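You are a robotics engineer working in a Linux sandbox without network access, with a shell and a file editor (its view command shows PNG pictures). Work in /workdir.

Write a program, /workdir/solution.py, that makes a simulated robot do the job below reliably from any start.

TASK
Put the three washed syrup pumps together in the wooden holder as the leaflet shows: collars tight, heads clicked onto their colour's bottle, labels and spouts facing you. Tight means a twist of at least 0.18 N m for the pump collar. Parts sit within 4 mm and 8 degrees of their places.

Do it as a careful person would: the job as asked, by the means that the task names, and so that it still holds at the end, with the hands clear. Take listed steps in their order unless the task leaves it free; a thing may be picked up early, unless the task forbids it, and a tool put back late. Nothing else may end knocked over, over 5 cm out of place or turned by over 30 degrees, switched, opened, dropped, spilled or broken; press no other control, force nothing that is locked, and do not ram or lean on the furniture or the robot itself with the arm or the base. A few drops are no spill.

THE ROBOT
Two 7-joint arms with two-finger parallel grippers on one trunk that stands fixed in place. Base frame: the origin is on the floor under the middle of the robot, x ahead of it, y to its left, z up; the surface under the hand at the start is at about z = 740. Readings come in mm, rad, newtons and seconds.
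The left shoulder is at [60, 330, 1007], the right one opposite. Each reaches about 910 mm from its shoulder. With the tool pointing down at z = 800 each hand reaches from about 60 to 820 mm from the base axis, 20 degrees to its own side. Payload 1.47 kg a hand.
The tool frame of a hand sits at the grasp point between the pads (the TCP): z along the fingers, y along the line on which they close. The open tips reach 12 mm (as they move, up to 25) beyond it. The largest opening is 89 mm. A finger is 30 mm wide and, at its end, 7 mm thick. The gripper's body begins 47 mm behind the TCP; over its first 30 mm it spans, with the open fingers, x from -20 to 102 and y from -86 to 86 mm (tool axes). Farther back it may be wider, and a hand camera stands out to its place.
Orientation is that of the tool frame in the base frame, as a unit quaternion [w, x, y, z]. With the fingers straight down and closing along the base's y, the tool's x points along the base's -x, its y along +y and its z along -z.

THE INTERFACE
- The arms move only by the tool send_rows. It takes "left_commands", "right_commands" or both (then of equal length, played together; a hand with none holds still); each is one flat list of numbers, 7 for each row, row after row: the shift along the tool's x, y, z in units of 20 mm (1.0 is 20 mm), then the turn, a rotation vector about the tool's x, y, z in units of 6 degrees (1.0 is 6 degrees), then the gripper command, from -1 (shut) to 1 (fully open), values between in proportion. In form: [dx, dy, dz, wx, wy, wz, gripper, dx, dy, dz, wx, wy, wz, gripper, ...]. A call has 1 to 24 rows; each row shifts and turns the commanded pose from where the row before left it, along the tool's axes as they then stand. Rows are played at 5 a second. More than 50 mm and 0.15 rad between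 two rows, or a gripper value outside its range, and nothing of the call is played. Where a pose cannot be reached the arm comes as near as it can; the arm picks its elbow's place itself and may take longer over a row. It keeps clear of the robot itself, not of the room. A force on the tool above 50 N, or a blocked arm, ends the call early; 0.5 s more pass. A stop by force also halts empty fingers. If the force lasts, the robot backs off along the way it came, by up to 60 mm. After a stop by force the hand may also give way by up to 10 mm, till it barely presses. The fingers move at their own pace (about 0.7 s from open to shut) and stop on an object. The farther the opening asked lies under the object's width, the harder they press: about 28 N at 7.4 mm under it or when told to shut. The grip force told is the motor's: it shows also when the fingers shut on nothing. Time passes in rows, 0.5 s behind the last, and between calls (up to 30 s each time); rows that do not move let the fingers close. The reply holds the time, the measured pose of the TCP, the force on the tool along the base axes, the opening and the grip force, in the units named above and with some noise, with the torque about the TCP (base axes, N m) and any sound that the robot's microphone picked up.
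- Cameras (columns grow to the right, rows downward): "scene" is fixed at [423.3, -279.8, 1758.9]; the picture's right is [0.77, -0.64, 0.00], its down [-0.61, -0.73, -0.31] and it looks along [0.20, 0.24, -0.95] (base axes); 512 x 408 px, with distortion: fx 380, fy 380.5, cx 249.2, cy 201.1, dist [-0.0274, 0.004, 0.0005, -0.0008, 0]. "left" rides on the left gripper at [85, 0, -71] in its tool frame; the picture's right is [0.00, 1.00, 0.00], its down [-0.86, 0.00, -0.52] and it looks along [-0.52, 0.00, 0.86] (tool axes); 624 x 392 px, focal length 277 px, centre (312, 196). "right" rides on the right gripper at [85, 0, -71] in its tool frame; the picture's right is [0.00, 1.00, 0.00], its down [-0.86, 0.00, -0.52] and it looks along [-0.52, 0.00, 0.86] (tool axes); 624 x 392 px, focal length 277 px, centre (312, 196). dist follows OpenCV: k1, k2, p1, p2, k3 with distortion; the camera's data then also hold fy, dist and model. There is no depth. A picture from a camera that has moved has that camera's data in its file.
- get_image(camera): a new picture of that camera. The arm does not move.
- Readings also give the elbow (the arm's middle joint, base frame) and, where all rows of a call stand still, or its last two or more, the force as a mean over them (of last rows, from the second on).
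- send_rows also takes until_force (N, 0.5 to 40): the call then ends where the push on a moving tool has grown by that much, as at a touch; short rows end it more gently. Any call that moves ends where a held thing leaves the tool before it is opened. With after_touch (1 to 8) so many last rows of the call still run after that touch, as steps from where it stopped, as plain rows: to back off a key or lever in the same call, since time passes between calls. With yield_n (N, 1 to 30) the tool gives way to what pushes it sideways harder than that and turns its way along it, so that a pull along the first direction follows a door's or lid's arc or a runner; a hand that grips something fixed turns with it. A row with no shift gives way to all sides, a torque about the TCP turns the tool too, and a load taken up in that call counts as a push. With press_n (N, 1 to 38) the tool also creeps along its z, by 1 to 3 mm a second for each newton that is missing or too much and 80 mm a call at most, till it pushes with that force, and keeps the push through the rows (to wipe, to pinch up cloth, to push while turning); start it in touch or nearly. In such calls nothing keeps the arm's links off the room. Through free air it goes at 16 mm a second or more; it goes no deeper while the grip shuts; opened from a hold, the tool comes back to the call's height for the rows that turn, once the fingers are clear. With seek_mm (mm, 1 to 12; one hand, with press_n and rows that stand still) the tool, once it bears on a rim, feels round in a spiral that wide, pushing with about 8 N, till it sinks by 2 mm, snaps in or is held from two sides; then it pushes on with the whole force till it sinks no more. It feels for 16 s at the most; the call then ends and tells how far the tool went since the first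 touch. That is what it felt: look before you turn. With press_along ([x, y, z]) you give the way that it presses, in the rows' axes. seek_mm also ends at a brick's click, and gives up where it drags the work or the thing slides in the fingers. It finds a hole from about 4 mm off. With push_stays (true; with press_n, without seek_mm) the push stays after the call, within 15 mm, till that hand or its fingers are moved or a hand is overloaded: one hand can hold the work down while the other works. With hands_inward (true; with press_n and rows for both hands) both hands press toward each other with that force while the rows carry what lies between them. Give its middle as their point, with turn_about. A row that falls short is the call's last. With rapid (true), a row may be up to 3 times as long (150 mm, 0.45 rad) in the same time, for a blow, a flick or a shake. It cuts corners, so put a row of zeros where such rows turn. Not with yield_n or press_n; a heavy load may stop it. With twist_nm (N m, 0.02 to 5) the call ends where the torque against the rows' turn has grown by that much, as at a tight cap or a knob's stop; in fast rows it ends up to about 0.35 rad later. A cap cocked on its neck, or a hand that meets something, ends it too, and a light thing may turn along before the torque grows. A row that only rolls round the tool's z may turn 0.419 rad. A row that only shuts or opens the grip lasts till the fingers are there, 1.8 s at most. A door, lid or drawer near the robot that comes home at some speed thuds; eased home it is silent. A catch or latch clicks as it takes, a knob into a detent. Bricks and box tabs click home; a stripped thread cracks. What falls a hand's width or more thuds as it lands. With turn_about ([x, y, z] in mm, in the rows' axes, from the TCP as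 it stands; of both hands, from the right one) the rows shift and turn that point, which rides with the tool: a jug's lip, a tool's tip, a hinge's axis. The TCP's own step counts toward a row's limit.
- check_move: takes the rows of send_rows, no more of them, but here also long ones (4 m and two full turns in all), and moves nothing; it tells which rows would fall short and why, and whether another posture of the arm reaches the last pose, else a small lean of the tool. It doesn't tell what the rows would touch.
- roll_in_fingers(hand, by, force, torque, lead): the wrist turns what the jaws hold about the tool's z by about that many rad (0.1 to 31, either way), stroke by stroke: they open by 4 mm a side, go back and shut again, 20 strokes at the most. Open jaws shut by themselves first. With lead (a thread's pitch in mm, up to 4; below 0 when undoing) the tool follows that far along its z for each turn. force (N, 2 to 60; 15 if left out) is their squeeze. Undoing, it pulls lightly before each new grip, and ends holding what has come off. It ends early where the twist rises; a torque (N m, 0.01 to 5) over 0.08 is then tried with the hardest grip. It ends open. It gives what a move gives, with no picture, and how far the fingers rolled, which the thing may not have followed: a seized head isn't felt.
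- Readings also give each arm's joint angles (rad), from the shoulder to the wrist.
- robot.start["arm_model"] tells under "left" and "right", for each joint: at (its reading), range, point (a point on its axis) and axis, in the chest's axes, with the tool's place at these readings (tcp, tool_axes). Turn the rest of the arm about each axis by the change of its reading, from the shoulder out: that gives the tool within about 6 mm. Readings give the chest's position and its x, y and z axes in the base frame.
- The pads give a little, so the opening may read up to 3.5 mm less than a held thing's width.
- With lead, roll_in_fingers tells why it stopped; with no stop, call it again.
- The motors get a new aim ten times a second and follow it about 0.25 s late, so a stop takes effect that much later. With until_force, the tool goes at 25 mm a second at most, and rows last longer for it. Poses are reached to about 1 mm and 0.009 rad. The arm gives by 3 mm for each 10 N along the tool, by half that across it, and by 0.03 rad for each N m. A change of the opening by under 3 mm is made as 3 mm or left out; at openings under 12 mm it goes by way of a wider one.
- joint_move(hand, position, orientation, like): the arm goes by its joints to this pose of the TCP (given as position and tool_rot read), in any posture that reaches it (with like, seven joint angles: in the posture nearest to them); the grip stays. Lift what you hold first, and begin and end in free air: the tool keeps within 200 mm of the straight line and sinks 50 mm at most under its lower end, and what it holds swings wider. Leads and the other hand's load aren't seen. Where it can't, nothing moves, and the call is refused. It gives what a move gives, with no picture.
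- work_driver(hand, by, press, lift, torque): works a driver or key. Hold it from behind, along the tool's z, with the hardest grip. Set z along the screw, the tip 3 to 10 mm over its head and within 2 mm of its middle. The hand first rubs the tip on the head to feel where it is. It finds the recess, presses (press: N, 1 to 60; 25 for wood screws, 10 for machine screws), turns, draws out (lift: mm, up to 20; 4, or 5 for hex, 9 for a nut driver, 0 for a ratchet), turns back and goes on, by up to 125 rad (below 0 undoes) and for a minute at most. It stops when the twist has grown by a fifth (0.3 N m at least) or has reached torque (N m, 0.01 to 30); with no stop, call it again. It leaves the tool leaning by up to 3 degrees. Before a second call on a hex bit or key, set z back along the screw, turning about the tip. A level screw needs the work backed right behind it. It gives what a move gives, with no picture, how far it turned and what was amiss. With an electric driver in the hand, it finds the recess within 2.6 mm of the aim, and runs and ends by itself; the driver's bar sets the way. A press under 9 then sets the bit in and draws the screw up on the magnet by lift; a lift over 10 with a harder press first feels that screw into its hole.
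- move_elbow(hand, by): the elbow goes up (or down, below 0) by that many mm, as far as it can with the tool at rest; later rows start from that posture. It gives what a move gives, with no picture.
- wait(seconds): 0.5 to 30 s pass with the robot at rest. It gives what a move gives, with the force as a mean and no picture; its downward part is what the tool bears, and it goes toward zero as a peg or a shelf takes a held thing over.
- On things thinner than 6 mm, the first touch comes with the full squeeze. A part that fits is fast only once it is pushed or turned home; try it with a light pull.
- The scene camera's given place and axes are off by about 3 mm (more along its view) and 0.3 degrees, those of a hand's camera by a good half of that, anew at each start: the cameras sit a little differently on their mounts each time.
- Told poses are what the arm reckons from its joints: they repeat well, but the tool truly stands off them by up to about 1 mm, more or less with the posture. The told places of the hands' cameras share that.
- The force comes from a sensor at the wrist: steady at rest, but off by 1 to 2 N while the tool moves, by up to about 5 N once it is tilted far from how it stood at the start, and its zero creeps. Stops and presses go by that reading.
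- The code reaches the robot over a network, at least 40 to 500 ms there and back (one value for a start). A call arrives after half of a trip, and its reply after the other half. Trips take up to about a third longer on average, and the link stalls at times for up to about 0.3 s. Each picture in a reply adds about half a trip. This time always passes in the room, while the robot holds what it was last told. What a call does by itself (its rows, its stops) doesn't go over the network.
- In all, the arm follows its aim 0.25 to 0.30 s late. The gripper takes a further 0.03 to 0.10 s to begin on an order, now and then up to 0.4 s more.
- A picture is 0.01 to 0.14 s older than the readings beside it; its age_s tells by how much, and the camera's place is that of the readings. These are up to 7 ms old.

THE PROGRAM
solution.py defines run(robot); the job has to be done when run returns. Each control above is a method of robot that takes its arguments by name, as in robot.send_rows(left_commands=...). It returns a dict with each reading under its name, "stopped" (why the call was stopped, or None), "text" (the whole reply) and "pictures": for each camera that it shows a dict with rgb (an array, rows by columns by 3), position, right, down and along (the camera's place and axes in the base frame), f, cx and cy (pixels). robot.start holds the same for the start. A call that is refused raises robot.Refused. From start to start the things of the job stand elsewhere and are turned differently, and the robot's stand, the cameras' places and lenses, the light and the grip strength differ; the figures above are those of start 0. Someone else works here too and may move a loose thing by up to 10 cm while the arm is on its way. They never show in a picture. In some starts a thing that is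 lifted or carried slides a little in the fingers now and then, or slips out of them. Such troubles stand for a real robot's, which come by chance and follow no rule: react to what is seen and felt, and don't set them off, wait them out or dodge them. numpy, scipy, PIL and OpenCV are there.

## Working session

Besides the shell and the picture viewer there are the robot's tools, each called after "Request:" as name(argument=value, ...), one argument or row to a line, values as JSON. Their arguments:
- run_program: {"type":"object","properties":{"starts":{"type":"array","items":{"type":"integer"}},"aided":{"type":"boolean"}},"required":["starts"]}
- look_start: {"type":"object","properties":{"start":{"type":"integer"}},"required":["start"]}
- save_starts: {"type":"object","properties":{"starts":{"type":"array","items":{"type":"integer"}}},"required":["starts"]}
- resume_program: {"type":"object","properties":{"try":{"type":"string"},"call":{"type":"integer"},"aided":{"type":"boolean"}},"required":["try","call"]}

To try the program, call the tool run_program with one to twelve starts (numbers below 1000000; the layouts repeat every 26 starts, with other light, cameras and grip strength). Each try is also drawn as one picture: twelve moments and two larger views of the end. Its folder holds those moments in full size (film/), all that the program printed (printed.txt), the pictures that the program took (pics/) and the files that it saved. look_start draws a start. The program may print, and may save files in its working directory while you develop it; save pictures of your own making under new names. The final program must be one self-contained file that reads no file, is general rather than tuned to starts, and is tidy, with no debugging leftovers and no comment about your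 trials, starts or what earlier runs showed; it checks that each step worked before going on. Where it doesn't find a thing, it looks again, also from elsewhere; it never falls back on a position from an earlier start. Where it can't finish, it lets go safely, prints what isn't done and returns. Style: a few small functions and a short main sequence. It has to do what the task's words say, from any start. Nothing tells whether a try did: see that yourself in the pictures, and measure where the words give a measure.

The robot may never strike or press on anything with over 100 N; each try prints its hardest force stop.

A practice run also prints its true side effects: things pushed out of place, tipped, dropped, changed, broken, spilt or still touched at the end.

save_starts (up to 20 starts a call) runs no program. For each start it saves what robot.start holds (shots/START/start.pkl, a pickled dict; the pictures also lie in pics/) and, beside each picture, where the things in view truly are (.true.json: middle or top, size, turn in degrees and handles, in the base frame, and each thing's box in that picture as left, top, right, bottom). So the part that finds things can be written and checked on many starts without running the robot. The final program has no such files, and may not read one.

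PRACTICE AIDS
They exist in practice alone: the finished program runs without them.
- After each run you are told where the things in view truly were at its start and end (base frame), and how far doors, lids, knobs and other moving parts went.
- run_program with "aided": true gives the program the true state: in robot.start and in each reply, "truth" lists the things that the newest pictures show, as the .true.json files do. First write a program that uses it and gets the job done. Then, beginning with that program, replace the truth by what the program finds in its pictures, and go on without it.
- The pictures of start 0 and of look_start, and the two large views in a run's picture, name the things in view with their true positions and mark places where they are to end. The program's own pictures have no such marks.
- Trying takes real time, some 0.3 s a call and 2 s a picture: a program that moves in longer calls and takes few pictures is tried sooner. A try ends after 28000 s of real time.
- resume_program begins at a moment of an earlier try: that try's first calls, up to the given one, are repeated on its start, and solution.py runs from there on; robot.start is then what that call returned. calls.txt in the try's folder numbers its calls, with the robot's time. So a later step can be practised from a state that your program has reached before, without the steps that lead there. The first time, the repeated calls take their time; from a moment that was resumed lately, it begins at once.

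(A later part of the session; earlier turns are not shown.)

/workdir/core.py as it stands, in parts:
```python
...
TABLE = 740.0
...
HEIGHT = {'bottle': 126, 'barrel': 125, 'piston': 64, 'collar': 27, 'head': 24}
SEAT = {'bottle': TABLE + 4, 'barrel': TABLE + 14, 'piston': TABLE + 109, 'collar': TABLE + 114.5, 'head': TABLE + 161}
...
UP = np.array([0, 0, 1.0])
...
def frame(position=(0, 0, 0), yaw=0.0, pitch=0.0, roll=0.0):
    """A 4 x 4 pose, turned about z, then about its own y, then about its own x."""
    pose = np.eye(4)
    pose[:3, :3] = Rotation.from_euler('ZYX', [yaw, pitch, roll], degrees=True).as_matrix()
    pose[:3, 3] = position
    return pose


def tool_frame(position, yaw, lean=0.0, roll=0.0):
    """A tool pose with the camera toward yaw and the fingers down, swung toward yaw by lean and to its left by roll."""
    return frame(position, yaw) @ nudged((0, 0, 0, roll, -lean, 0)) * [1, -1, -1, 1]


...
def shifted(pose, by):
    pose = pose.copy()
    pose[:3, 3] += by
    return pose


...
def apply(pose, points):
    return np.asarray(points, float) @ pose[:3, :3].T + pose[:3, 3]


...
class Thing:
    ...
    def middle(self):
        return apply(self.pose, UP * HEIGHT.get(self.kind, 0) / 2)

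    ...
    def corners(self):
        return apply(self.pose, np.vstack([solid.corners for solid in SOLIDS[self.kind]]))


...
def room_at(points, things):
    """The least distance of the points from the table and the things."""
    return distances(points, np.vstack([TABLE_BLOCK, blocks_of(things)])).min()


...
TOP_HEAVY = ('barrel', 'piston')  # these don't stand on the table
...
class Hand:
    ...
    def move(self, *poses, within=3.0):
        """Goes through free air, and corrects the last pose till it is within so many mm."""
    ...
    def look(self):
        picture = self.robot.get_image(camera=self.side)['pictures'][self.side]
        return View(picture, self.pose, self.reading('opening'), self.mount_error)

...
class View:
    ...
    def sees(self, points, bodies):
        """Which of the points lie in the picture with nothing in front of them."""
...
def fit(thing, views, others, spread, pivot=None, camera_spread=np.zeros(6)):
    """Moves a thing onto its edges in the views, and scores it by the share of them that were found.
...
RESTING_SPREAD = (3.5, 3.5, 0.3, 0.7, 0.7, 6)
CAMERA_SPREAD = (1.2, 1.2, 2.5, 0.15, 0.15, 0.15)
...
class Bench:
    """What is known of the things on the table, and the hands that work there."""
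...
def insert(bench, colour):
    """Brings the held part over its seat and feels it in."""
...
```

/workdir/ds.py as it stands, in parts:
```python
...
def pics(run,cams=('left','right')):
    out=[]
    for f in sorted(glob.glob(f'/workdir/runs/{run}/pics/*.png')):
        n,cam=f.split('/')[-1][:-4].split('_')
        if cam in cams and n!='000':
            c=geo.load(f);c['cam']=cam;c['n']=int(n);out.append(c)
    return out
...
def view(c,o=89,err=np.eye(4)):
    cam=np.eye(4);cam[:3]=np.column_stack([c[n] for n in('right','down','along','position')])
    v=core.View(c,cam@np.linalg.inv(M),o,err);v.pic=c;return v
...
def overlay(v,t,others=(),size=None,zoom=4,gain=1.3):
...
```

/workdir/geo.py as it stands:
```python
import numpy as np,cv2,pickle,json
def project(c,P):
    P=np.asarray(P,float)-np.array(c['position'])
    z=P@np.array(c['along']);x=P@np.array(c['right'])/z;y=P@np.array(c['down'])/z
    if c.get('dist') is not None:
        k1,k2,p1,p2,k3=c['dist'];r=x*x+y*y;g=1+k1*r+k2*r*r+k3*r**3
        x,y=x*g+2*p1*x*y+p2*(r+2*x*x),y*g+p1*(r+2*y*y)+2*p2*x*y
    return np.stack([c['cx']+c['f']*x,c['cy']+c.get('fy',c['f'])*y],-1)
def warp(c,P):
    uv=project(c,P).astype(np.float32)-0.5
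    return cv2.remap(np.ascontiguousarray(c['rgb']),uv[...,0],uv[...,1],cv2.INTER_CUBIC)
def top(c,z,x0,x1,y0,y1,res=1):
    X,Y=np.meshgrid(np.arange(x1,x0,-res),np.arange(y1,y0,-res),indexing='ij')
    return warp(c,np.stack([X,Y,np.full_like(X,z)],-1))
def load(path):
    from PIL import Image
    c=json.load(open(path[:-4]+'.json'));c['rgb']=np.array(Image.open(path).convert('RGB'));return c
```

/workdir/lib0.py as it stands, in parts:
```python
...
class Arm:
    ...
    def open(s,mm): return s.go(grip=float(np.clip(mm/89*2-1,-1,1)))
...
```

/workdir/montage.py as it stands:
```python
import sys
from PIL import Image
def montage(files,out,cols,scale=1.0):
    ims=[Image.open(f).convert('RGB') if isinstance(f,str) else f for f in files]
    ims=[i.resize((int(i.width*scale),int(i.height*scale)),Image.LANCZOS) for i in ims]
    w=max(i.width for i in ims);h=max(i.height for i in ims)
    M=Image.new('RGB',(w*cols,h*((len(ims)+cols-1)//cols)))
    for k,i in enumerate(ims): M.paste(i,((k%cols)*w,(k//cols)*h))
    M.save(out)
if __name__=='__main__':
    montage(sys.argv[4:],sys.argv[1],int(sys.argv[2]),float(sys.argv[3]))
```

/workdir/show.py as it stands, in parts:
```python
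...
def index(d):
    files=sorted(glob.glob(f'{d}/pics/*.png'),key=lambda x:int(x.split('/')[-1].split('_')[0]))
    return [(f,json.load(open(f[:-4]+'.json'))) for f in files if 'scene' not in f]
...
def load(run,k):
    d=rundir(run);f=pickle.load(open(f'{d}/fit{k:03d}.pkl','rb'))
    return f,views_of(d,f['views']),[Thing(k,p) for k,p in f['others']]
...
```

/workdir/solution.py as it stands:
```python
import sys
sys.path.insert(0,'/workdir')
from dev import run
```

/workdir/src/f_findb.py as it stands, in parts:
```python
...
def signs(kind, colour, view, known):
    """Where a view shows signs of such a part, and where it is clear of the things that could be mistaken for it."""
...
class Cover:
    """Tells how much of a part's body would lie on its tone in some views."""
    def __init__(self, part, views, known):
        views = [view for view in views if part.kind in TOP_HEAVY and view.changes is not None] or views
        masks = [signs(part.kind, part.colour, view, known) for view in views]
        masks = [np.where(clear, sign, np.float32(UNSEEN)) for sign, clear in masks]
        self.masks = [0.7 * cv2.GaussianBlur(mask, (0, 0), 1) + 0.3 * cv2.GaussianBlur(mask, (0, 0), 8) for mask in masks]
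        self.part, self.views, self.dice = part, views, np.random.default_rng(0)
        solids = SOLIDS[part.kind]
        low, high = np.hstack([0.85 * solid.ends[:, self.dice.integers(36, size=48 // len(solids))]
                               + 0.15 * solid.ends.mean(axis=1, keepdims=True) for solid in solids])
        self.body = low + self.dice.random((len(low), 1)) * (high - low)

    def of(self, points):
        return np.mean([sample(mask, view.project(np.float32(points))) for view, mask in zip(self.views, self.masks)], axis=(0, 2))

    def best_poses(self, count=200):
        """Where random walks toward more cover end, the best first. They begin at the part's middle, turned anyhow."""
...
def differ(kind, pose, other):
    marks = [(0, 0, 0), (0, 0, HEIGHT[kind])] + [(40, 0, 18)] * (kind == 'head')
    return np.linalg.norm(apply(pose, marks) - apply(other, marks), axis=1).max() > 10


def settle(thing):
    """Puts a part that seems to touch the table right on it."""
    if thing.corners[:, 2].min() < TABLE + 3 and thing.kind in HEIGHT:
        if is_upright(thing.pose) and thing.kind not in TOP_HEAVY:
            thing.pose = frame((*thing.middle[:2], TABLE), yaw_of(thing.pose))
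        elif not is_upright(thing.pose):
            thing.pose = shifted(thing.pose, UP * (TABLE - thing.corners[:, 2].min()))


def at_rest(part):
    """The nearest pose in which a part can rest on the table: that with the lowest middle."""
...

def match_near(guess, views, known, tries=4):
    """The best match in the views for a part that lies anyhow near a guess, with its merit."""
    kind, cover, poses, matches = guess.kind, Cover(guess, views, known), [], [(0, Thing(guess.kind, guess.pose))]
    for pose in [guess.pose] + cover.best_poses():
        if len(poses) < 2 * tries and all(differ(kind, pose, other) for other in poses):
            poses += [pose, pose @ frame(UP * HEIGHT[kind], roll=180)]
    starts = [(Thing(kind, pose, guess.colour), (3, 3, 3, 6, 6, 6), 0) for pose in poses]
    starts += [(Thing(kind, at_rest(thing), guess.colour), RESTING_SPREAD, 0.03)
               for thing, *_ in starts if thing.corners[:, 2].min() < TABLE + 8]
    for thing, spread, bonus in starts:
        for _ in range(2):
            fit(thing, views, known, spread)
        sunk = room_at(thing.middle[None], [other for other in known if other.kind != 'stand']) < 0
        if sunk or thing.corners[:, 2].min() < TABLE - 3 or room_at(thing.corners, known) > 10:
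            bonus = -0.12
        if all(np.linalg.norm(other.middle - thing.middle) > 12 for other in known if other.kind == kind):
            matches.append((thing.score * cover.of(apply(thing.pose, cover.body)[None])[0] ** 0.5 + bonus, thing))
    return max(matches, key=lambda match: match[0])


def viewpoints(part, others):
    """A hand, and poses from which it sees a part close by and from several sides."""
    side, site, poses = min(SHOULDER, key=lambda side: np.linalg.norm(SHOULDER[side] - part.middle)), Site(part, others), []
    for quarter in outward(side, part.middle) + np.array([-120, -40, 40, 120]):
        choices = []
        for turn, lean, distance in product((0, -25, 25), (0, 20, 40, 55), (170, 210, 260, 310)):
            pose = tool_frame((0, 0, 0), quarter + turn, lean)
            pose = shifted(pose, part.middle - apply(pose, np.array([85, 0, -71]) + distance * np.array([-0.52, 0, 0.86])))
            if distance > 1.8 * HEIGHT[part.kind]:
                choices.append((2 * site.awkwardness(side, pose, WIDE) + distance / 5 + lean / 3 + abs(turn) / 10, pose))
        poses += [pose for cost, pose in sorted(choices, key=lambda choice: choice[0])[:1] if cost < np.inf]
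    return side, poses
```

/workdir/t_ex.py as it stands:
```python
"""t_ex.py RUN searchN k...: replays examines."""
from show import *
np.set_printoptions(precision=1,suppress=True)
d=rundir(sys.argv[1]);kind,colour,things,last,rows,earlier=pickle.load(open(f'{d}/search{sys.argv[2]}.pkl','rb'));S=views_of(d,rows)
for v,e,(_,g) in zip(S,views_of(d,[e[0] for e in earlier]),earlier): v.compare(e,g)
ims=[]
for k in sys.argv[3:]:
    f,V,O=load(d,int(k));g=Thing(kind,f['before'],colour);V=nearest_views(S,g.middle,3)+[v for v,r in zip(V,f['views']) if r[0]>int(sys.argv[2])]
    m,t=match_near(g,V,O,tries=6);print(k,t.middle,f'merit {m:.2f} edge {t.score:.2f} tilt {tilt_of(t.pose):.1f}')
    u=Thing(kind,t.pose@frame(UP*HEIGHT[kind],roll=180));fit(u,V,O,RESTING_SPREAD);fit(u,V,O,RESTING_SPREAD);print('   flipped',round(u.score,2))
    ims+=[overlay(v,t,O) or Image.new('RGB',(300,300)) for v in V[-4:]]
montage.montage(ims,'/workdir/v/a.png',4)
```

View /workdir/v/a1.png

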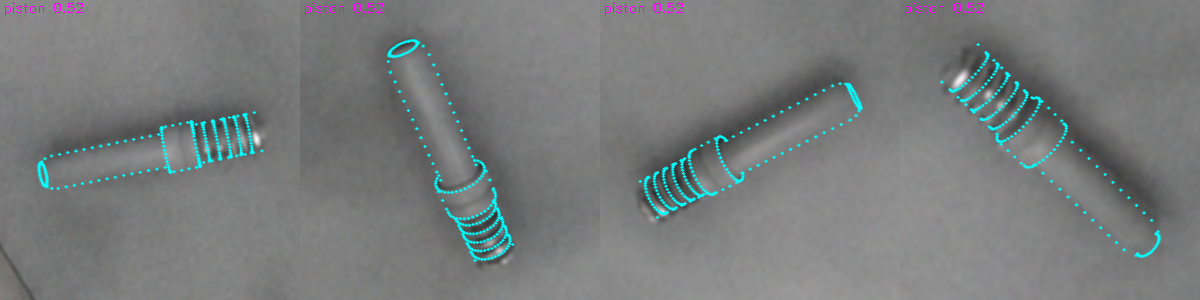

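View /workdir/v/a.png

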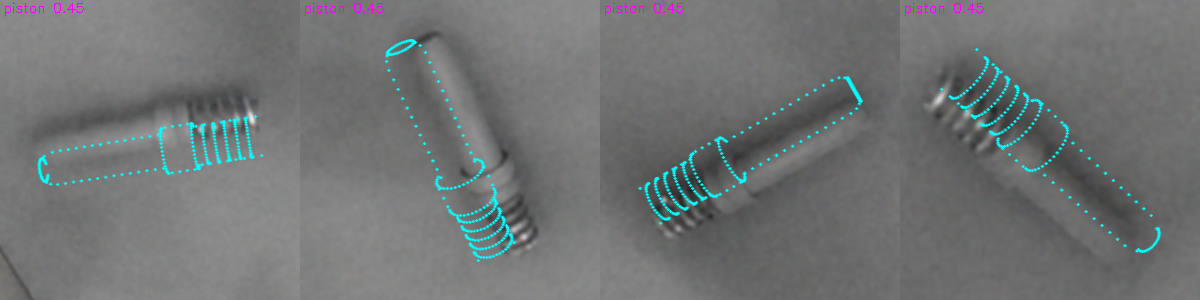

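```bash
cd /workdir && python - <<'E'
p='src/f_findb.py';s=open(p).read()
i=s.index('def match_near');j=s.index('def viewpoints')
s=s[:i]+'''def match_from(pose, resting, cover, known):
    """The merit and the match to which a fit leads from a pose, with the part resting on the table or free."""
    thing = Thing(cover.part.kind, pose, cover.part.colour)
    if resting:
        thing.pose = at_rest(thing)
    for _ in range(2):
        fit(thing, cover.views, known, RESTING_SPREAD if resting else (3, 3, 3, 6, 6, 6))
    if any(np.linalg.norm(other.middle - thing.middle) < 12 for other in known if other.kind == thing.kind):
        return 0, thing
    sunk = room_at(thing.middle[None], [other for other in known if other.kind != 'stand']) < 0
    unreal = sunk or thing.corners[:, 2].min() < TABLE - 3 or room_at(thing.corners, known) > 10
    return thing.score * cover.of(apply(thing.pose, cover.body)[None])[0] ** 0.5 + (-0.12 if unreal else 0.03 * resting), thing


def match_near(guess, views, known, thorough=False):
    """The best match in the views for a part that lies anyhow near a guess, with its merit."""
    cover, poses, matches = Cover(guess, views, known), [], []
    for pose in [guess.pose] + cover.best_poses():
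        if len(poses) < (12 if thorough else 8) and all(differ(guess.kind, pose, other) for other in poses):
            poses += [pose, end_for_end(guess.kind, pose)]
    for _ in range(1 + thorough):
        matches += [match_from(pose, resting, cover, known) for pose in poses for resting in (False, True)
                    if not resting or Thing(guess.kind, pose).corners[:, 2].min() < TABLE + 8]
        merit, best = max(matches, key=lambda match: match[0])
        poses = [shifted(best.pose, 6 * frame(yaw=yaw)[:3, 0]) for yaw in range(0, 360, 60)] + [end_for_end(best.kind, best.pose)]
    return merit, best


'''+s[j:]
s=s.replace('''def settle(thing):''','''def end_for_end(kind, pose):
    return pose @ frame(UP * HEIGHT[kind], roll=180)


def settle(thing):''')
s=s.replace('''        views = [view for view in views if part.kind in TOP_HEAVY and view.changes is not None] or views
        masks = [signs(part.kind, part.colour, view, known) for view in views]''','''        self.telling = [view for view in views if part.kind in TOP_HEAVY and view.changes is not None] or views
        masks = [signs(part.kind, part.colour, view, known) for view in self.telling]''')
s=s.replace("for view, mask in zip(self.views, self.masks)]","for view, mask in zip(self.telling, self.masks)]")
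open(p,'w').write(s)
p='src/g_bench.py';s=open(p).read()
s=s.replace("tries=6","thorough=True");open(p,'w').write(s)
E
sed -i 's/tries=6/thorough=True/' t_ex.py t_*.py; ./build.sh; export OMP_NUM_THREADS=1 OPENBLAS_NUM_THREADS=1; time python t_ex.py 026_start0 571 126; grep -h 'examine#' runs/02[56]*/log.txt | grep -c .; grep 'examine#.*piston' runs/02[356]*/log.txt | cut -c1-170; ls runs/026_start*/search*
```

```text
126 [ 349.1 -318.   746.3] merit 0.51 edge 0.61 tilt 92.4
   flipped 0.38
101
runs/026_start0/log.txt:[411 885s]   examine#92 piston guess [ 348.7 -310.8  747.9] -> [ 348.4 -313.6  742.6] merit 0.44 edge 0.48 tilt 98 views 6
runs/026_start0/log.txt:[424 916s]   examine#93 piston guess [ 564.9 -131.8  806.6] -> [ 555.1 -125.1  842. ] merit 0.19 edge 0.35 tilt 74 views 6
runs/026_start0/log.txt:[437 946s]   examine#94 piston guess [567.1 -37.8 813.9] -> [568.8 -36.6 814.6] merit 0.19 edge 0.43 tilt 151 views 6
runs/026_start0/log.txt:[450 977s]   examine#95 piston guess [554.8 -69.  798.7] -> [587.8 -23.5 745.5] merit 0.21 edge 0.62 tilt 96 views 6
runs/026_start0/log.txt:[495 1088s]   examine#109 piston guess [ 359.9 -309.6  766. ] -> [ 348.4 -315.9  744. ] merit 0.51 edge 0.55 tilt 99 views 6
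runs/026_start0/log.txt:[508 1117s]   examine#110 piston guess [563.1 -36.  815.8] -> [556.2 -19.3 848.5] merit 0.20 edge 0.59 tilt 152 views 6
runs/026_start0/log.txt:[521 1150s]   examine#111 piston guess [558.3 -42.2 794.1] -> [587.7 -32.6 749.3] merit 0.22 edge 0.71 tilt 75 views 6
runs/026_start0/log.txt:[534 1185s]   examine#112 piston guess [ 572.2 -174.4  785.7] -> [ 639.7 -219.7  763.4] merit 0.18 edge 0.34 tilt 73 views 6
runs/026_start0/log.txt:[583 1312s]   examine#126 piston guess [ 350.3 -310.4  748.9] -> [ 349.5 -317.7  747. ] merit 0.54 edge 0.62 tilt 90 views 6
runs/026_start2/log.txt:[458 850s]   examine#103 piston guess [ 696.1 -403.2  750.7] -> [ 695.8 -405.5  750.5] merit 0.43 edge 0.58 tilt 95 views 6
runs/026_start2/log.txt:[471 884s]   examine#104 piston guess [ 552.4 -565.8  773.9] -> [ 550.7 -565.6  775.9] merit 0.56 edge 0.68 tilt 0 views 6
runs/026_start3/log.txt:[451 865s]   examine#98 piston guess [ 472.2 -499.   777.4] -> [ 473.7 -499.4  776.3] merit 0.62 edge 0.75 tilt 0 views 6
runs/026_start0/search307.pkl
runs/026_start0/search399.pkl
runs/026_start0/search483.pkl
runs/026_start0/search571.pkl
runs/026_start0/search719.pkl
runs/026_start0/search76.pkl
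runs/026_start0/search89.pkl
runs/026_start0/search906.pkl
runs/026_start1/search81.pkl
runs/026_start2/search100.pkl
runs/026_start2/search274.pkl
runs/026_start2/search286.pkl
runs/026_start2/search446.pkl
runs/026_start2/search572.pkl
runs/026_start2/search703.pkl
runs/026_start3/search117.pkl
runs/026_start3/search291.pkl
runs/026_start3/search439.pkl
runs/026_start3/search575.pkl
runs/026_start3/search823.pkl
real	0m20.791s
user	0m20.408s
sys	0m0.158s
```

```bash
cd /workdir && cp core.py solution.py && echo '[]' > inject.json
```

```text
(no output)
```

Request:
run_program(
  starts=[400,401,402,403],
)

```text
start 400: the program ran to its end; ended at 2118 s after 801 calls; force stops 0; side effects: none; picture: runs/027_start400/film.png
truly, at the start (base frame, mm): vanilla pump bottle middle [453.0, -66.0, 803.0], turned 89.0 degrees; pump barrel middle [782.0, -316.0, 816.0], turned -108.0 degrees; pump piston middle [505.0, -435.0, 776.0], turned -57.0 degrees; cherry pump bottle middle [812.0, -164.0, 803.0], turned 126.0 degrees; pump barrel middle [766.0, -364.0, 816.0], turned -108.0 degrees; pump piston middle [532.0, -477.0, 776.0], turned -57.0 degrees; mint pump bottle middle [509.0, -163.0, 803.0], turned 172.0 degrees; pump barrel middle [750.0, -411.0, 816.0], turned -108.0 degrees; pump piston middle [560.0, -519.0, 776.0], turned -57.0 degrees; pump collar middle [763.0, 183.0, 753.0], turned -110.0 degrees; yellow pump head middle [670.0, -43.0, 752.0], turned 80.0 degrees; pump collar middle [769.0, -46.0, 753.0], turned -36.0 degrees; red pump head middle [536.0, -67.0, 752.0], turned 17.0 degrees; pump collar middle [442.0, 207.0, 753.0], turned 125.0 degrees; green pump head middle [709.0, -147.0, 752.0], turned 11.0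 degrees; peg board middle [580.0, 80.0, 756.0], turned -90.0 degrees
truly, at the end (base frame, mm): vanilla pump bottle middle [600.0, -109.0, 807.0], turned -90.0 degrees; cherry pump bottle middle [601.0, -199.0, 807.0], turned -90.0 degrees; mint pump bottle middle [601.0, -290.0, 807.0], turned -89.0 degrees; pump collar middle [601.0, -199.0, 868.0], turned -178.0 degrees; yellow pump head middle [579.0, -109.0, 911.0], turned -89.0 degrees; pump collar middle [601.0, -290.0, 868.0], turned 146.0 degrees; red pump head middle [582.0, -199.0, 914.0], turned -90.0 degrees; pump collar middle [600.0, -109.0, 868.0], turned 161.0 degrees; green pump head middle [582.0, -291.0, 913.0], turned -89.0 degrees; piston holder middle [532.0, -477.0, 752.0], turned -57.0 degrees
Setback: the collar slipped out of the fingers.
Setback: the collar slipped out of the fingers.
Setback: the collar slipped out of the fingers.

start 401: the program ran to its end; ended at 1474 s after 598 calls; force stops 0; side effects: none; picture: runs/027_start401/film.png
truly, at the start (base frame, mm): vanilla pump bottle middle [729.0, -222.0, 803.0], turned 98.0 degrees; pump barrel middle [726.0, -312.0, 816.0], turned -83.0 degrees; pump piston middle [581.0, -466.0, 776.0], turned -118.0 degrees; cherry pump bottle middle [664.0, -66.0, 803.0], turned 122.0 degrees; pump barrel middle [732.0, -361.0, 816.0], turned -83.0 degrees; pump piston middle [558.0, -510.0, 776.0], turned -118.0 degrees; mint pump bottle middle [815.0, -141.0, 803.0], turned 133.0 degrees; pump barrel middle [738.0, -411.0, 816.0], turned -83.0 degrees; pump piston middle [534.0, -554.0, 776.0], turned -118.0 degrees; pump collar middle [721.0, 38.0, 753.0], turned -106.0 degrees; yellow pump head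 middle [476.0, -180.0, 752.0], turned 2.0 degrees; pump collar middle [690.0, 128.0, 753.0], turned 107.0 degrees; red pump head middle [523.0, -55.0, 764.0], turned 21.0 degrees; pump collar middle [831.0, 54.0, 753.0], turned -16.0 degrees; green pump head middle [719.0, -158.0, 752.0], turned 81.0 degrees; peg board middle [485.0, -3.0, 756.0], turned -69.0 degrees
truly, at the end (base frame, mm): vanilla pump bottle middle [601.0, -159.0, 807.0], turned -90.0 degrees; pump barrel middle [600.0, -339.0, 816.0], turned -78.0 degrees; cherry pump bottle middle [600.0, -249.0, 807.0], turned -89.0 degrees; pump piston middle [600.0, -339.0, 881.0], turned -107.0 degrees; mint pump bottle middle [600.0, -339.0, 807.0], turned -90.0 degrees; pump piston middle [600.0, -249.0, 881.0], turned -77.0 degrees; pump collar middle [600.0, -249.0, 868.0], turned -142.0 degrees; yellow pump head middle [582.0, -159.0, 914.0], turned -89.0 degrees; pump collar middle [601.0, -159.0, 868.0], turned 42.0 degrees; red pump head middle [582.0, -249.0, 913.0], turned -92.0 degrees; pump collar middle [600.0, -339.0, 868.0], turned -98.0 degrees; green pump head middle [579.0, -339.0, 911.0], turned -91.0 degrees; piston holder middle [558.0, -510.0, 752.0], turned -118.0 degrees
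Setback: the collar slipped out of the fingers.

start 402: the program ran to its end; ended at 1383 s after 583 calls; force stops 0; side effects: none; picture: runs/027_start402/film.png
truly, at the start (base frame, mm): vanilla pump bottle middle [741.0, -100.0, 803.0], turned 69.0 degrees; pump barrel middle [682.0, -303.0, 816.0], turned -79.0 degrees; pump piston middle [476.0, -384.0, 776.0], turned -57.0 degrees; cherry pump bottle middle [654.0, -211.0, 803.0], turned -53.0 degrees; pump barrel middle [692.0, -353.0, 816.0], turned -79.0 degrees; pump piston middle [503.0, -426.0, 776.0], turned -57.0 degrees; mint pump bottle middle [614.0, 21.0, 803.0], turned 20.0 degrees; pump barrel middle [702.0, -402.0, 816.0], turned -79.0 degrees; pump piston middle [530.0, -468.0, 776.0], turned -57.0 degrees; pump collar middle [735.0, -10.0, 753.0], turned 98.0 degrees; yellow pump head middle [448.0, -47.0, 752.0], turned -57.0 degrees; pump collar middle [733.0, 60.0, 753.0], turned -48.0 degrees; red pump head middle [685.0, 247.0, 752.0], turned -87.0 degrees; pump collar middle [611.0, 100.0, 753.0], turned -119.0 degrees; green pump head middle [778.0, 197.0, 752.0], turned -91.0 degrees; peg board middle [530.0, 80.0, 756.0], turned -90.0 degrees
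truly, at the end (base frame, mm): vanilla pump bottle middle [550.0, -109.0, 807.0], turned -89.0 degrees; cherry pump bottle middle [550.0, -199.0, 807.0], turned -89.0 degrees; mint pump bottle middle [551.0, -289.0, 807.0], turned -90.0 degrees; pump collar middle [550.0, -109.0, 868.0], turned 47.0 degrees; yellow pump head middle [532.0, -109.0, 913.0], turned -89.0 degrees; pump collar middle [550.0, -199.0, 868.0], turned -114.0 degrees; red pump head middle [532.0, -199.0, 913.0], turned -89.0 degrees; pump collar middle [551.0, -289.0, 868.0], turned 77.0 degrees; green pump head middle [533.0, -290.0, 914.0], turned -90.0 degrees; piston holder middle [503.0, -426.0, 752.0], turned -57.0 degrees
Setback: the collar is not where it was.

start 403: the program ran to its end; ended at 1519 s after 674 calls; force stops 0; side effects: none; picture: runs/027_start403/film.png
truly, at the start (base frame, mm): vanilla pump bottle middle [512.0, 232.0, 803.0], turned -55.0 degrees; pump barrel middle [707.0, -301.0, 816.0], turned -77.0 degrees; pump piston middle [552.0, -442.0, 776.0], turned -63.0 degrees; cherry pump bottle middle [705.0, -51.0, 803.0], turned 54.0 degrees; pump barrel middle [719.0, -350.0, 816.0], turned -77.0 degrees; pump piston middle [575.0, -487.0, 776.0], turned -63.0 degrees; mint pump bottle middle [388.0, -145.0, 803.0], turned -161.0 degrees; pump barrel middle [730.0, -399.0, 816.0], turned -77.0 degrees; pump piston middle [597.0, -531.0, 776.0], turned -63.0 degrees; pump collar middle [629.0, -194.0, 753.0], turned 156.0 degrees; yellow pump head middle [685.0, 116.0, 752.0], turned 167.0 degrees; pump collar middle [620.0, -25.0, 753.0], turned -58.0 degrees; red pump head middle [632.0, 229.0, 752.0], turned 42.0 degrees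; pump collar middle [422.0, 107.0, 753.0], turned -77.0 degrees; green pump head middle [805.0, 145.0, 752.0], turned 138.0 degrees; peg board middle [530.0, 80.0, 756.0], turned -90.0 degrees
truly, at the end (base frame, mm): vanilla pump bottle middle [551.0, -109.0, 807.0], turned -90.0 degrees; cherry pump bottle middle [551.0, -199.0, 807.0], turned -90.0 degrees; pump piston middle [551.0, -109.0, 881.0], turned -28.0 degrees; mint pump bottle middle [550.0, -290.0, 807.0], turned -89.0 degrees; pump collar middle [550.0, -290.0, 868.0], turned 150.0 degrees; yellow pump head middle [533.0, -109.0, 914.0], turned -89.0 degrees; pump collar middle [551.0, -109.0, 868.0], turned -66.0 degrees; red pump head middle [531.0, -199.0, 911.0], turned -89.0 degrees; pump collar middle [551.0, -199.0, 868.0], turned -127.0 degrees; green pump head middle [532.0, -290.0, 913.0], turned -90.0 degrees; piston holder middle [575.0, -487.0, 752.0], turned -63.0 degrees
Setback: the head slipped out of the fingers.
Setback: the left hand was stopped: stopped in row 4 (right hand): the held thing left the tool; the commanded pose is now the measured one.
Setback: the head slipped out of the fingers.
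```

View /workdir/runs/027_start400/film.png

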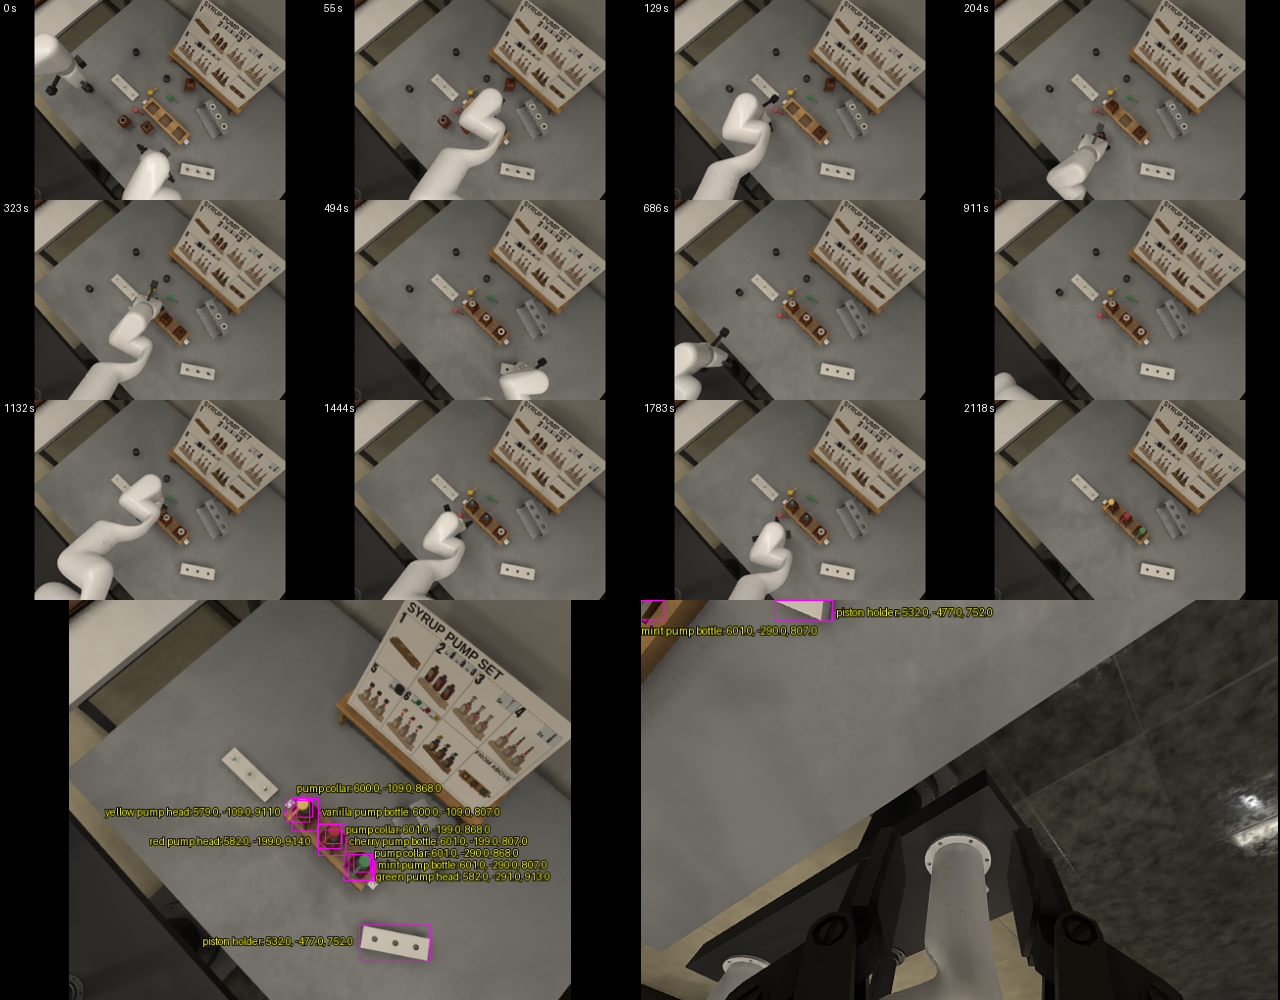

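```bash
cd /workdir; cp -r src src_v27; ls runs/027_start400 runs/027_start400/film; ls runs/027_start400/pics | tail -12; tail -30 runs/027_start400/calls.txt | cut -c1-150
```

```text
runs/027_start400:
calls.txt
film
film.png
pics
printed.txt
solution.py

runs/027_start400/film:
00_0s.png
01_55s.png
02_129s.png
03_204s.png
04_323s.png
05_494s.png
06_686s.png
07_911s.png
08_1132s.png
09_1444s.png
10_1783s.png
11_2118s.png
824_right.json
824_right.png
830_right.json
830_right.png
836_right.json
836_right.png
838_right.json
838_right.png
844_right.json
844_right.png
865_right.json
865_right.png
772 2074.7 s send_rows
773 2075.1 s get_image
774 2076.7 s send_rows
775 2079.2 s send_rows
776 2080.5 s send_rows
777 2082.1 s send_rows
778 2085.1 s send_rows
779 2085.5 s get_image
780 2088.1 s send_rows
781 2089.4 s send_rows
782 2091.4 s send_rows
783 2092.7 s send_rows
784 2093.9 s send_rows
785 2094.9 s send_rows
786 2096.0 s send_rows
787 2097.1 s send_rows
788 2098.2 s send_rows
789 2099.2 s send_rows
790 2100.4 s send_rows
791 2101.5 s send_rows
792 2102.7 s send_rows
793 2103.8 s send_rows
794 2104.9 s send_rows
795 2106.0 s send_rows
796 2107.7 s send_rows
797 2109.6 s send_rows
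798 2110.9 s send_rows
799 2111.3 s get_image
800 2113.1 s send_rows
801 2117.4 s send_rows
```

```bash
cd /workdir && python - <<'E'
from PIL import Image
import glob,json,numpy as np,geo,montage,core
fs=sorted(glob.glob('runs/027_start400/pics/*right.png'),key=lambda f:int(f.split('/')[-1][:3]))[-16:]
ims=[]
for f in fs:
    c=geo.load(f);P=np.array([595,-109,900.])-c['position'];z=P@np.array(c['along']);u=312+277*P@np.array(c['right'])/z;v=196+277*P@np.array(c['down'])/z
    if z>0 and 30<u<600 and 30<v<360:
        h=int(277*55/z);ims.append(Image.open(f).crop((u-h,v-h,u+h,v+h)).resize((300,300),Image.BICUBIC));print(f[-13:],np.round(c['position']),round(z))
montage.montage(ims[-8:],'v/a.png',4)
E
grep -h 'inspect head' runs/022*/log.txt runs/02[56]*/log.txt | grep fit | cut -d' ' -f7- | head -50 | cut -c1-110 | awk 'NR%2==0'
```

```text
775_right.png [ 755.  -58. 1056.] 199
783_right.png [ 535.   68. 1061.] 174
801_right.png [ 549. -108. 1043.] 146
820_right.png [ 550. -109. 1039.] 142
822_right.png [ 439.  -25. 1009.] 206
844_right.png [ 645. -178. 1043.] 130
865_right.png [ 646. -177. 1042.] 132
head 0.84 top [549.4 -10.5 926.7] d [-0.   0.3  1.7] r [-0.3  1.2 -0.2] tilt 1.2 yaw -180
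head 0.69 top [ 550.1 -238.2  926.6] d [-0.1  0.1  1.6] r [-0.  -0.1  1.5] tilt 0.1 yaw -178
head 0.64 top [ 549.3 -148.1  928.6] d [-1.1  0.3  3.6] r [-0.2  0.   0. ] tilt 0.2 yaw -180
head 0.70 top [ 550.3 -198.9  927.8] d [-1.7  0.5  2.8] r [-0.2 -0.   0.3] tilt 0.2 yaw -180
head 0.72 top [ 550.3 -110.2  925.5] d [1.3 0.2 0.5] r [-0.1  0.4  4.7] tilt 0.4 yaw -175
head 0.73 top [ 550.1 -289.6  925.4] d [0.7 0.3 0.4] r [ 0.1 -0.1  1.3] tilt 0.2 yaw -179
head 0.71 top [ 551.7 -109.5  925.8] d [0.2 0.4 0.8] r [-0.1  0.4  0.8] tilt 0.4 yaw -179
head 0.69 top [ 550.2 -199.1  928.1] d [-1.3  0.7  3.1] r [-0.1  0.2 -0.5] tilt 0.2 yaw 180
head 0.74 top [601.5  42.  926.3] d [0.7 1.4 1.3] r [-0.3  0.1  1.2] tilt 0.3 yaw -179
head 0.64 top [549.1 -99.  925.3] d [-0.1  0.2  0.3] r [ 0.  -0.1 -0.1] tilt 0.1 yaw -180
head 0.70 top [552. -59. 926.] d [0.9 0.6 1. ] r [-0.1  0.  -0.6] tilt 0.1 yaw 179
head 0.71 top [ 550.1 -148.4  927.6] d [-1.6  0.7  2.6] r [-0.1  0.1  2. ] tilt 0.2 yaw -178
head 0.73 top [ 600.5 -199.1  925.6] d [0.3 0.7 0.6] r [-0.   0.   1.1] tilt 0.0 yaw -178
head 0.75 top [ 600.1 -159.6  926.3] d [ 0.2 -0.   1.3] r [-0.2 -0.4 -0.1] tilt 0.4 yaw -180
head 0.70 top [600.8  41.5 926.6] d [0.5 0.8 1.6] r [-0.1  0.2  0.8] tilt 0.2 yaw -179
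head 0.72 top [601.1 -47.3 925.9] d [0.5 1.4 0.9] r [-0.2 -0.4 -0.2] tilt 0.4 yaw 180
head 0.71 top [601.4 -48.5 926.2] d [0.4 0.1 1.2] r [0.  0.1 1.2] tilt 0.1 yaw -179
head 0.70 top [552.4  40.6 927.1] d [ 1.2 -0.4  2.1] r [-0.1  0.  -0.4] tilt 0.1 yaw 180
head 0.70 top [553.4 -99.5 926.6] d [1.3 0.8 1.6] r [-0.1 -0.  -0.1] tilt 0.1 yaw 180
head 0.74 top [ 552.5 -189.8  925.6] d [0.9 0.3 0.6] r [-0.1 -0.5 -0.6] tilt 0.5 yaw 179
head 0.78 top [ 550.2 -199.7  925.9] d [0.4 0.3 0.9] r [-0.2 -0.4 -1.1] tilt 0.4 yaw 180
head 0.71 top [ 550.6 -108.2  927.8] d [0.4 0.7 2.8] r [-0.1  0.   1.1] tilt 0.1 yaw -179
head 0.78 top [ 550.6 -288.1  925.8] d [0.4 0.2 0.8] r [-0.2 -0.4  3.5] tilt 0.4 yaw -177
```

View /workdir/v/a.png

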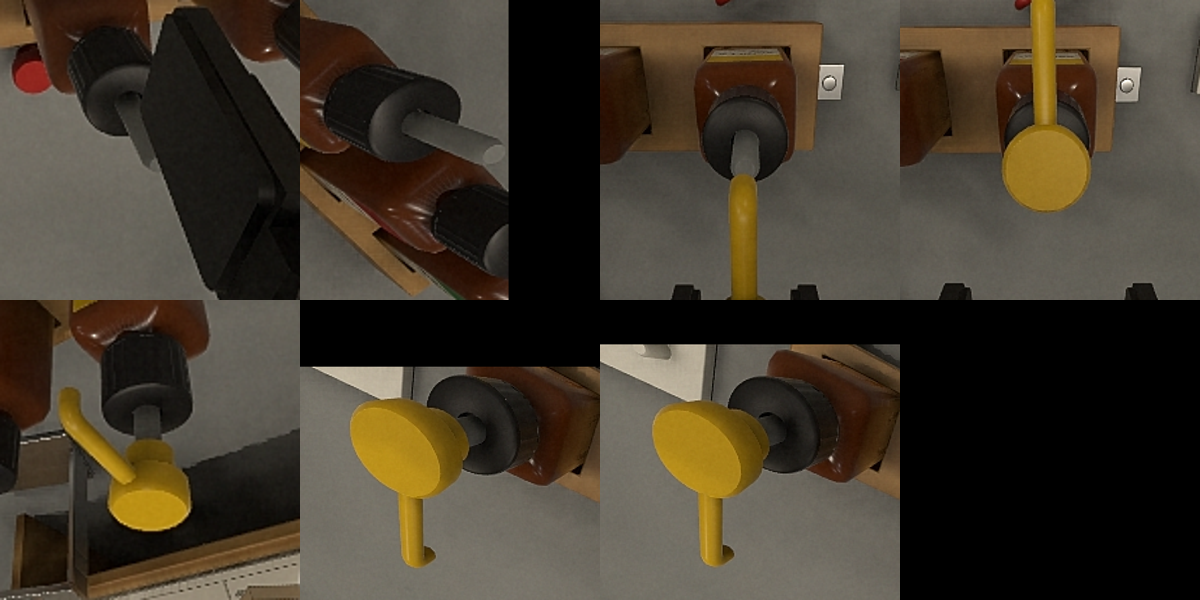

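```bash
cd /workdir && cat > t_tmp.py <<'E'
import sys,glob
from ds import *
from core import *
import montage
np.set_printoptions(precision=1,suppress=True)
def go(run,P,first):
    V=[view(c,46) for c in pics(run,('right',)) if c['n']>=first]
    col=Thing('collar',frame((*P,SEAT['collar'])));h=Thing('head',frame((*P,SEAT['head']+1),180))
    V=[v for v in V if v.sees(h.middle[None]+15*UP,[])[0] and np.linalg.norm(v.eye-h.middle)<260]
    for _ in range(2): fit(col,V,[h],(1,1,1,1,1,0));fit(h,V,[col],(2,2,2,4,4,3),camera_spread=np.array(CAMERA_SPREAD)*0)
    print(len(V),'collar',col.pose[:3,3],col.pose[:3,2]*57.3,'head foot',h.pose[:3,3],'axis',h.pose[:3,2]*57.3,'mid',apply(h.pose,(18,0,12)),round(h.score,2))
    return [overlay(v,h,[col]) for v in V[-4:]]
ims=go('027_start400',(600,-109),820)
montage.montage([i for i in ims if i],'v/a.png',4)
E
python t_tmp.py; ls shots | head -3; cat shots/$(ls shots | head -1)/pics/*scene.true.json | head -c 1500; grep -o '"[^"]*head[^}]*}' start0/pics/*.json | head -5
```

```text
4 collar [ 601.1 -107.6  855.6] [ 0.   0.1 57.3] head foot [ 598.7 -108.8  903. ] axis [-3.6  1.7 57.2] mid [ 580.  -109.5  913.9] 0.5
0
1
10
{"time_s": 0.0, "things": [{"name": "vanilla pump bottle", "centre": [654.0, -138.0, 803.0], "size": [50.0, 50.0, 126.0], "yaw": 105.0, "tilt": 0, "foot_top_z": [740.0, 866.0], "box": [267, 205, 294, 237]}, {"name": "pump barrel", "centre": [668.0, -249.0, 816.0], "size": [27.0, 27.0, 125.0], "yaw": -54.0, "tilt": 0, "foot_top_z": [754.0, 879.0], "box": [309, 237, 324, 253]}, {"name": "pump piston", "centre": [438.0, -284.0, 776.0], "size": [13.0, 13.0, 64.0], "yaw": -96.0, "tilt": 0, "foot_top_z": [744.0, 808.0], "box": [250, 318, 255, 324]}, {"name": "cherry pump bottle", "centre": [629.0, 150.0, 803.0], "size": [50.0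, 50.0, 126.0], "yaw": -42.0, "tilt": 0, "foot_top_z": [740.0, 866.0], "box": [194, 133, 216, 166]}, {"name": "pump barrel", "centre": [698.0, -290.0, 816.0], "size": [27.0, 27.0, 125.0], "yaw": -54.0, "tilt": 0, "foot_top_z": [754.0, 879.0], "box": [327, 243, 345, 258]}, {"name": "pump piston", "centre": [432.0, -334.0, 776.0], "size": [13.0, 13.0, 64.0], "yaw": -96.0, "tilt": 0, "foot_top_z": [744.0, 808.0], "box": [261, 336, 267, 341]}, {"name": "mint pump bottle", "centre": [689.0, 259.0, 803.0], "size": [50.0, 50.0, 126.0], "yaw": -112.0, "tilt": 0, "foot_top_z": [740.0, 866.0], "box": [187, 93, 211, 129]}, {"name": "pump barrel", "centre": [727.0, -330.0, 816.0], "size": [27.0, 27.0, 125.0], "yaw": -54.0, "tilt": 0, "foot_top_z": [754.0, 879.0], "box": [346, 248, 366, 263]}, {"name": "pump piston", "centre": [427.0, -384.0, 776.0], "size": [13.0, 13.0, 64
```

View /workdir/v/a.png

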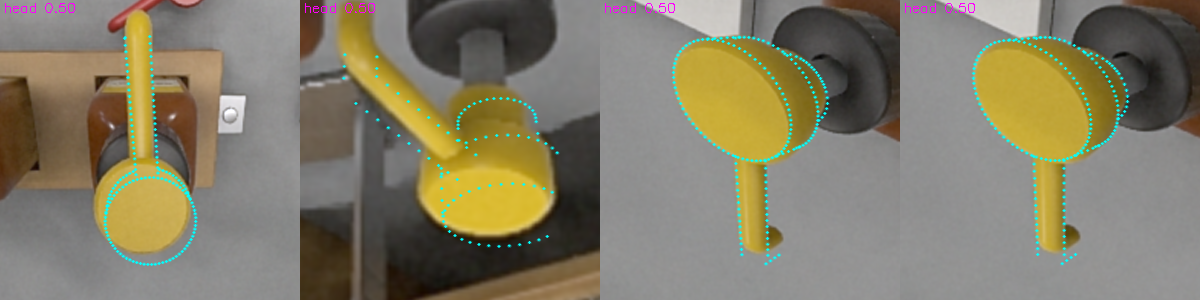

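```bash
cd /workdir && cat > solution.py <<'E'
import sys
sys.path.insert(0,'/workdir')
from core import *
def tell(r):
    for t in r.get('truth',{}).get('things',[]) if isinstance(r.get('truth'),dict) else r.get('truth',[]):
        if any(k in t['name'] for k in ('head','piston','collar')): print({k:v for k,v in t.items() if k!='box'})
def run(robot):
    tell(robot.get_image(camera='scene'))
    b=Bench(robot);h=b.left
    h.move(tool_frame((450,200,1050),-60))
    for p in (tool_frame((590,20,930),-90,60),tool_frame((590,0,900),-90,60),tool_frame((590,30,940),90,-50)):
        try: h.move(p);h.look()
        except Trouble as e: print(e)
E
```

```text
(no output)
```

Request:
resume_program(
  try="027_start400",
  call=801,
  aided=true,
)

```text
start 400: the program ran to its end; ended at 2135 s after 9 calls; force stops 0; side effects: none; picture: runs/028_start400/film.png
truly, at the start (base frame, mm): vanilla pump bottle middle [453.0, -66.0, 803.0], turned 89.0 degrees; pump barrel middle [782.0, -316.0, 816.0], turned -108.0 degrees; pump piston middle [505.0, -435.0, 776.0], turned -57.0 degrees; cherry pump bottle middle [812.0, -164.0, 803.0], turned 126.0 degrees; pump barrel middle [766.0, -364.0, 816.0], turned -108.0 degrees; pump piston middle [532.0, -477.0, 776.0], turned -57.0 degrees; mint pump bottle middle [509.0, -163.0, 803.0], turned 172.0 degrees; pump barrel middle [750.0, -411.0, 816.0], turned -108.0 degrees; pump piston middle [560.0, -519.0, 776.0], turned -57.0 degrees; pump collar middle [763.0, 183.0, 753.0], turned -110.0 degrees; yellow pump head middle [670.0, -43.0, 752.0], turned 80.0 degrees; pump collar middle [769.0, -46.0, 753.0], turned -36.0 degrees; red pump head middle [536.0, -67.0, 752.0], turned 17.0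 degrees; pump collar middle [442.0, 207.0, 753.0], turned 125.0 degrees; green pump head middle [709.0, -147.0, 752.0], turned 11.0 degrees; peg board middle [580.0, 80.0, 756.0], turned -90.0 degrees
truly, at the end (base frame, mm): vanilla pump bottle middle [600.0, -109.0, 807.0], turned -90.0 degrees; pump piston middle [600.0, -109.0, 881.0], turned -20.0 degrees; cherry pump bottle middle [601.0, -199.0, 807.0], turned -90.0 degrees; mint pump bottle middle [601.0, -290.0, 807.0], turned -89.0 degrees; pump collar middle [601.0, -199.0, 868.0], turned -178.0 degrees; yellow pump head middle [579.0, -109.0, 911.0], turned -89.0 degrees; pump collar middle [601.0, -290.0, 868.0], turned 146.0 degrees; red pump head middle [582.0, -199.0, 914.0], turned -90.0 degrees; pump collar middle [600.0, -109.0, 868.0], turned 161.0 degrees; green pump head middle [582.0, -291.0, 913.0], turned -89.0 degrees; peg board middle [580.0, 80.0, 756.0], turned -90.0 degrees; piston holder middle [532.0, -477.0, 752.0], turned -57.0 degrees; leaflet middle [969.0, -200.0, 973.0], turned -90.0 degrees
{'name': 'pump piston', 'centre': [600.0, -109.0, 881.0], 'size': [13.0, 13.0, 64.0], 'yaw': -20.0, 'tilt': 3, 'foot_top_z': [849.0, 914.0]}
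{'name': 'pump piston', 'centre': [600.0, -290.0, 881.0], 'size': [13.0, 13.0, 64.0], 'yaw': -38.0, 'tilt': 0, 'foot_top_z': [849.0, 913.0]}
{'name': 'pump piston', 'centre': [600.0, -199.0, 881.0], 'size': [13.0, 13.0, 64.0], 'yaw': -19.0, 'tilt': 0, 'foot_top_z': [849.0, 913.0]}
{'name': 'pump collar', 'centre': [601.0, -199.0, 868.0], 'size': [36.0, 36.0, 27.0], 'yaw': -178.0, 'tilt': 0, 'foot_top_z': [855.0, 882.0]}
{'name': 'yellow pump head', 'centre': [579.0, -109.0, 911.0], 'size': [28.0, 64.0, 24.0], 'yaw': -89.0, 'tilt': 8, 'foot_top_z': [894.0, 927.0]}
{'name': 'pump collar', 'centre': [601.0, -290.0, 868.0], 'size': [36.0, 36.0, 27.0], 'yaw': 146.0, 'tilt': 0, 'foot_top_z': [855.0, 882.0]}
{'name': 'red pump head', 'centre': [582.0, -199.0, 914.0], 'size': [28.0, 64.0, 24.0], 'yaw': -90.0, 'tilt': 2, 'foot_top_z': [900.0, 927.0]}
{'name': 'pump collar', 'centre': [600.0, -109.0, 868.0], 'size': [36.0, 36.0, 27.0], 'yaw': 161.0, 'tilt': 0, 'foot_top_z': [855.0, 882.0]}
{'name': 'green pump head', 'centre': [582.0, -291.0, 913.0], 'size': [28.0, 64.0, 24.0], 'yaw': -89.0, 'tilt': 1, 'foot_top_z': [900.0, 925.0]}
{'name': 'piston holder', 'centre': [532.0, -477.0, 752.0], 'size': [160.0, 50.0, 24.0], 'yaw': -57.0, 'tilt': 0, 'foot_top_z': [740.0, 764.0]}
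```

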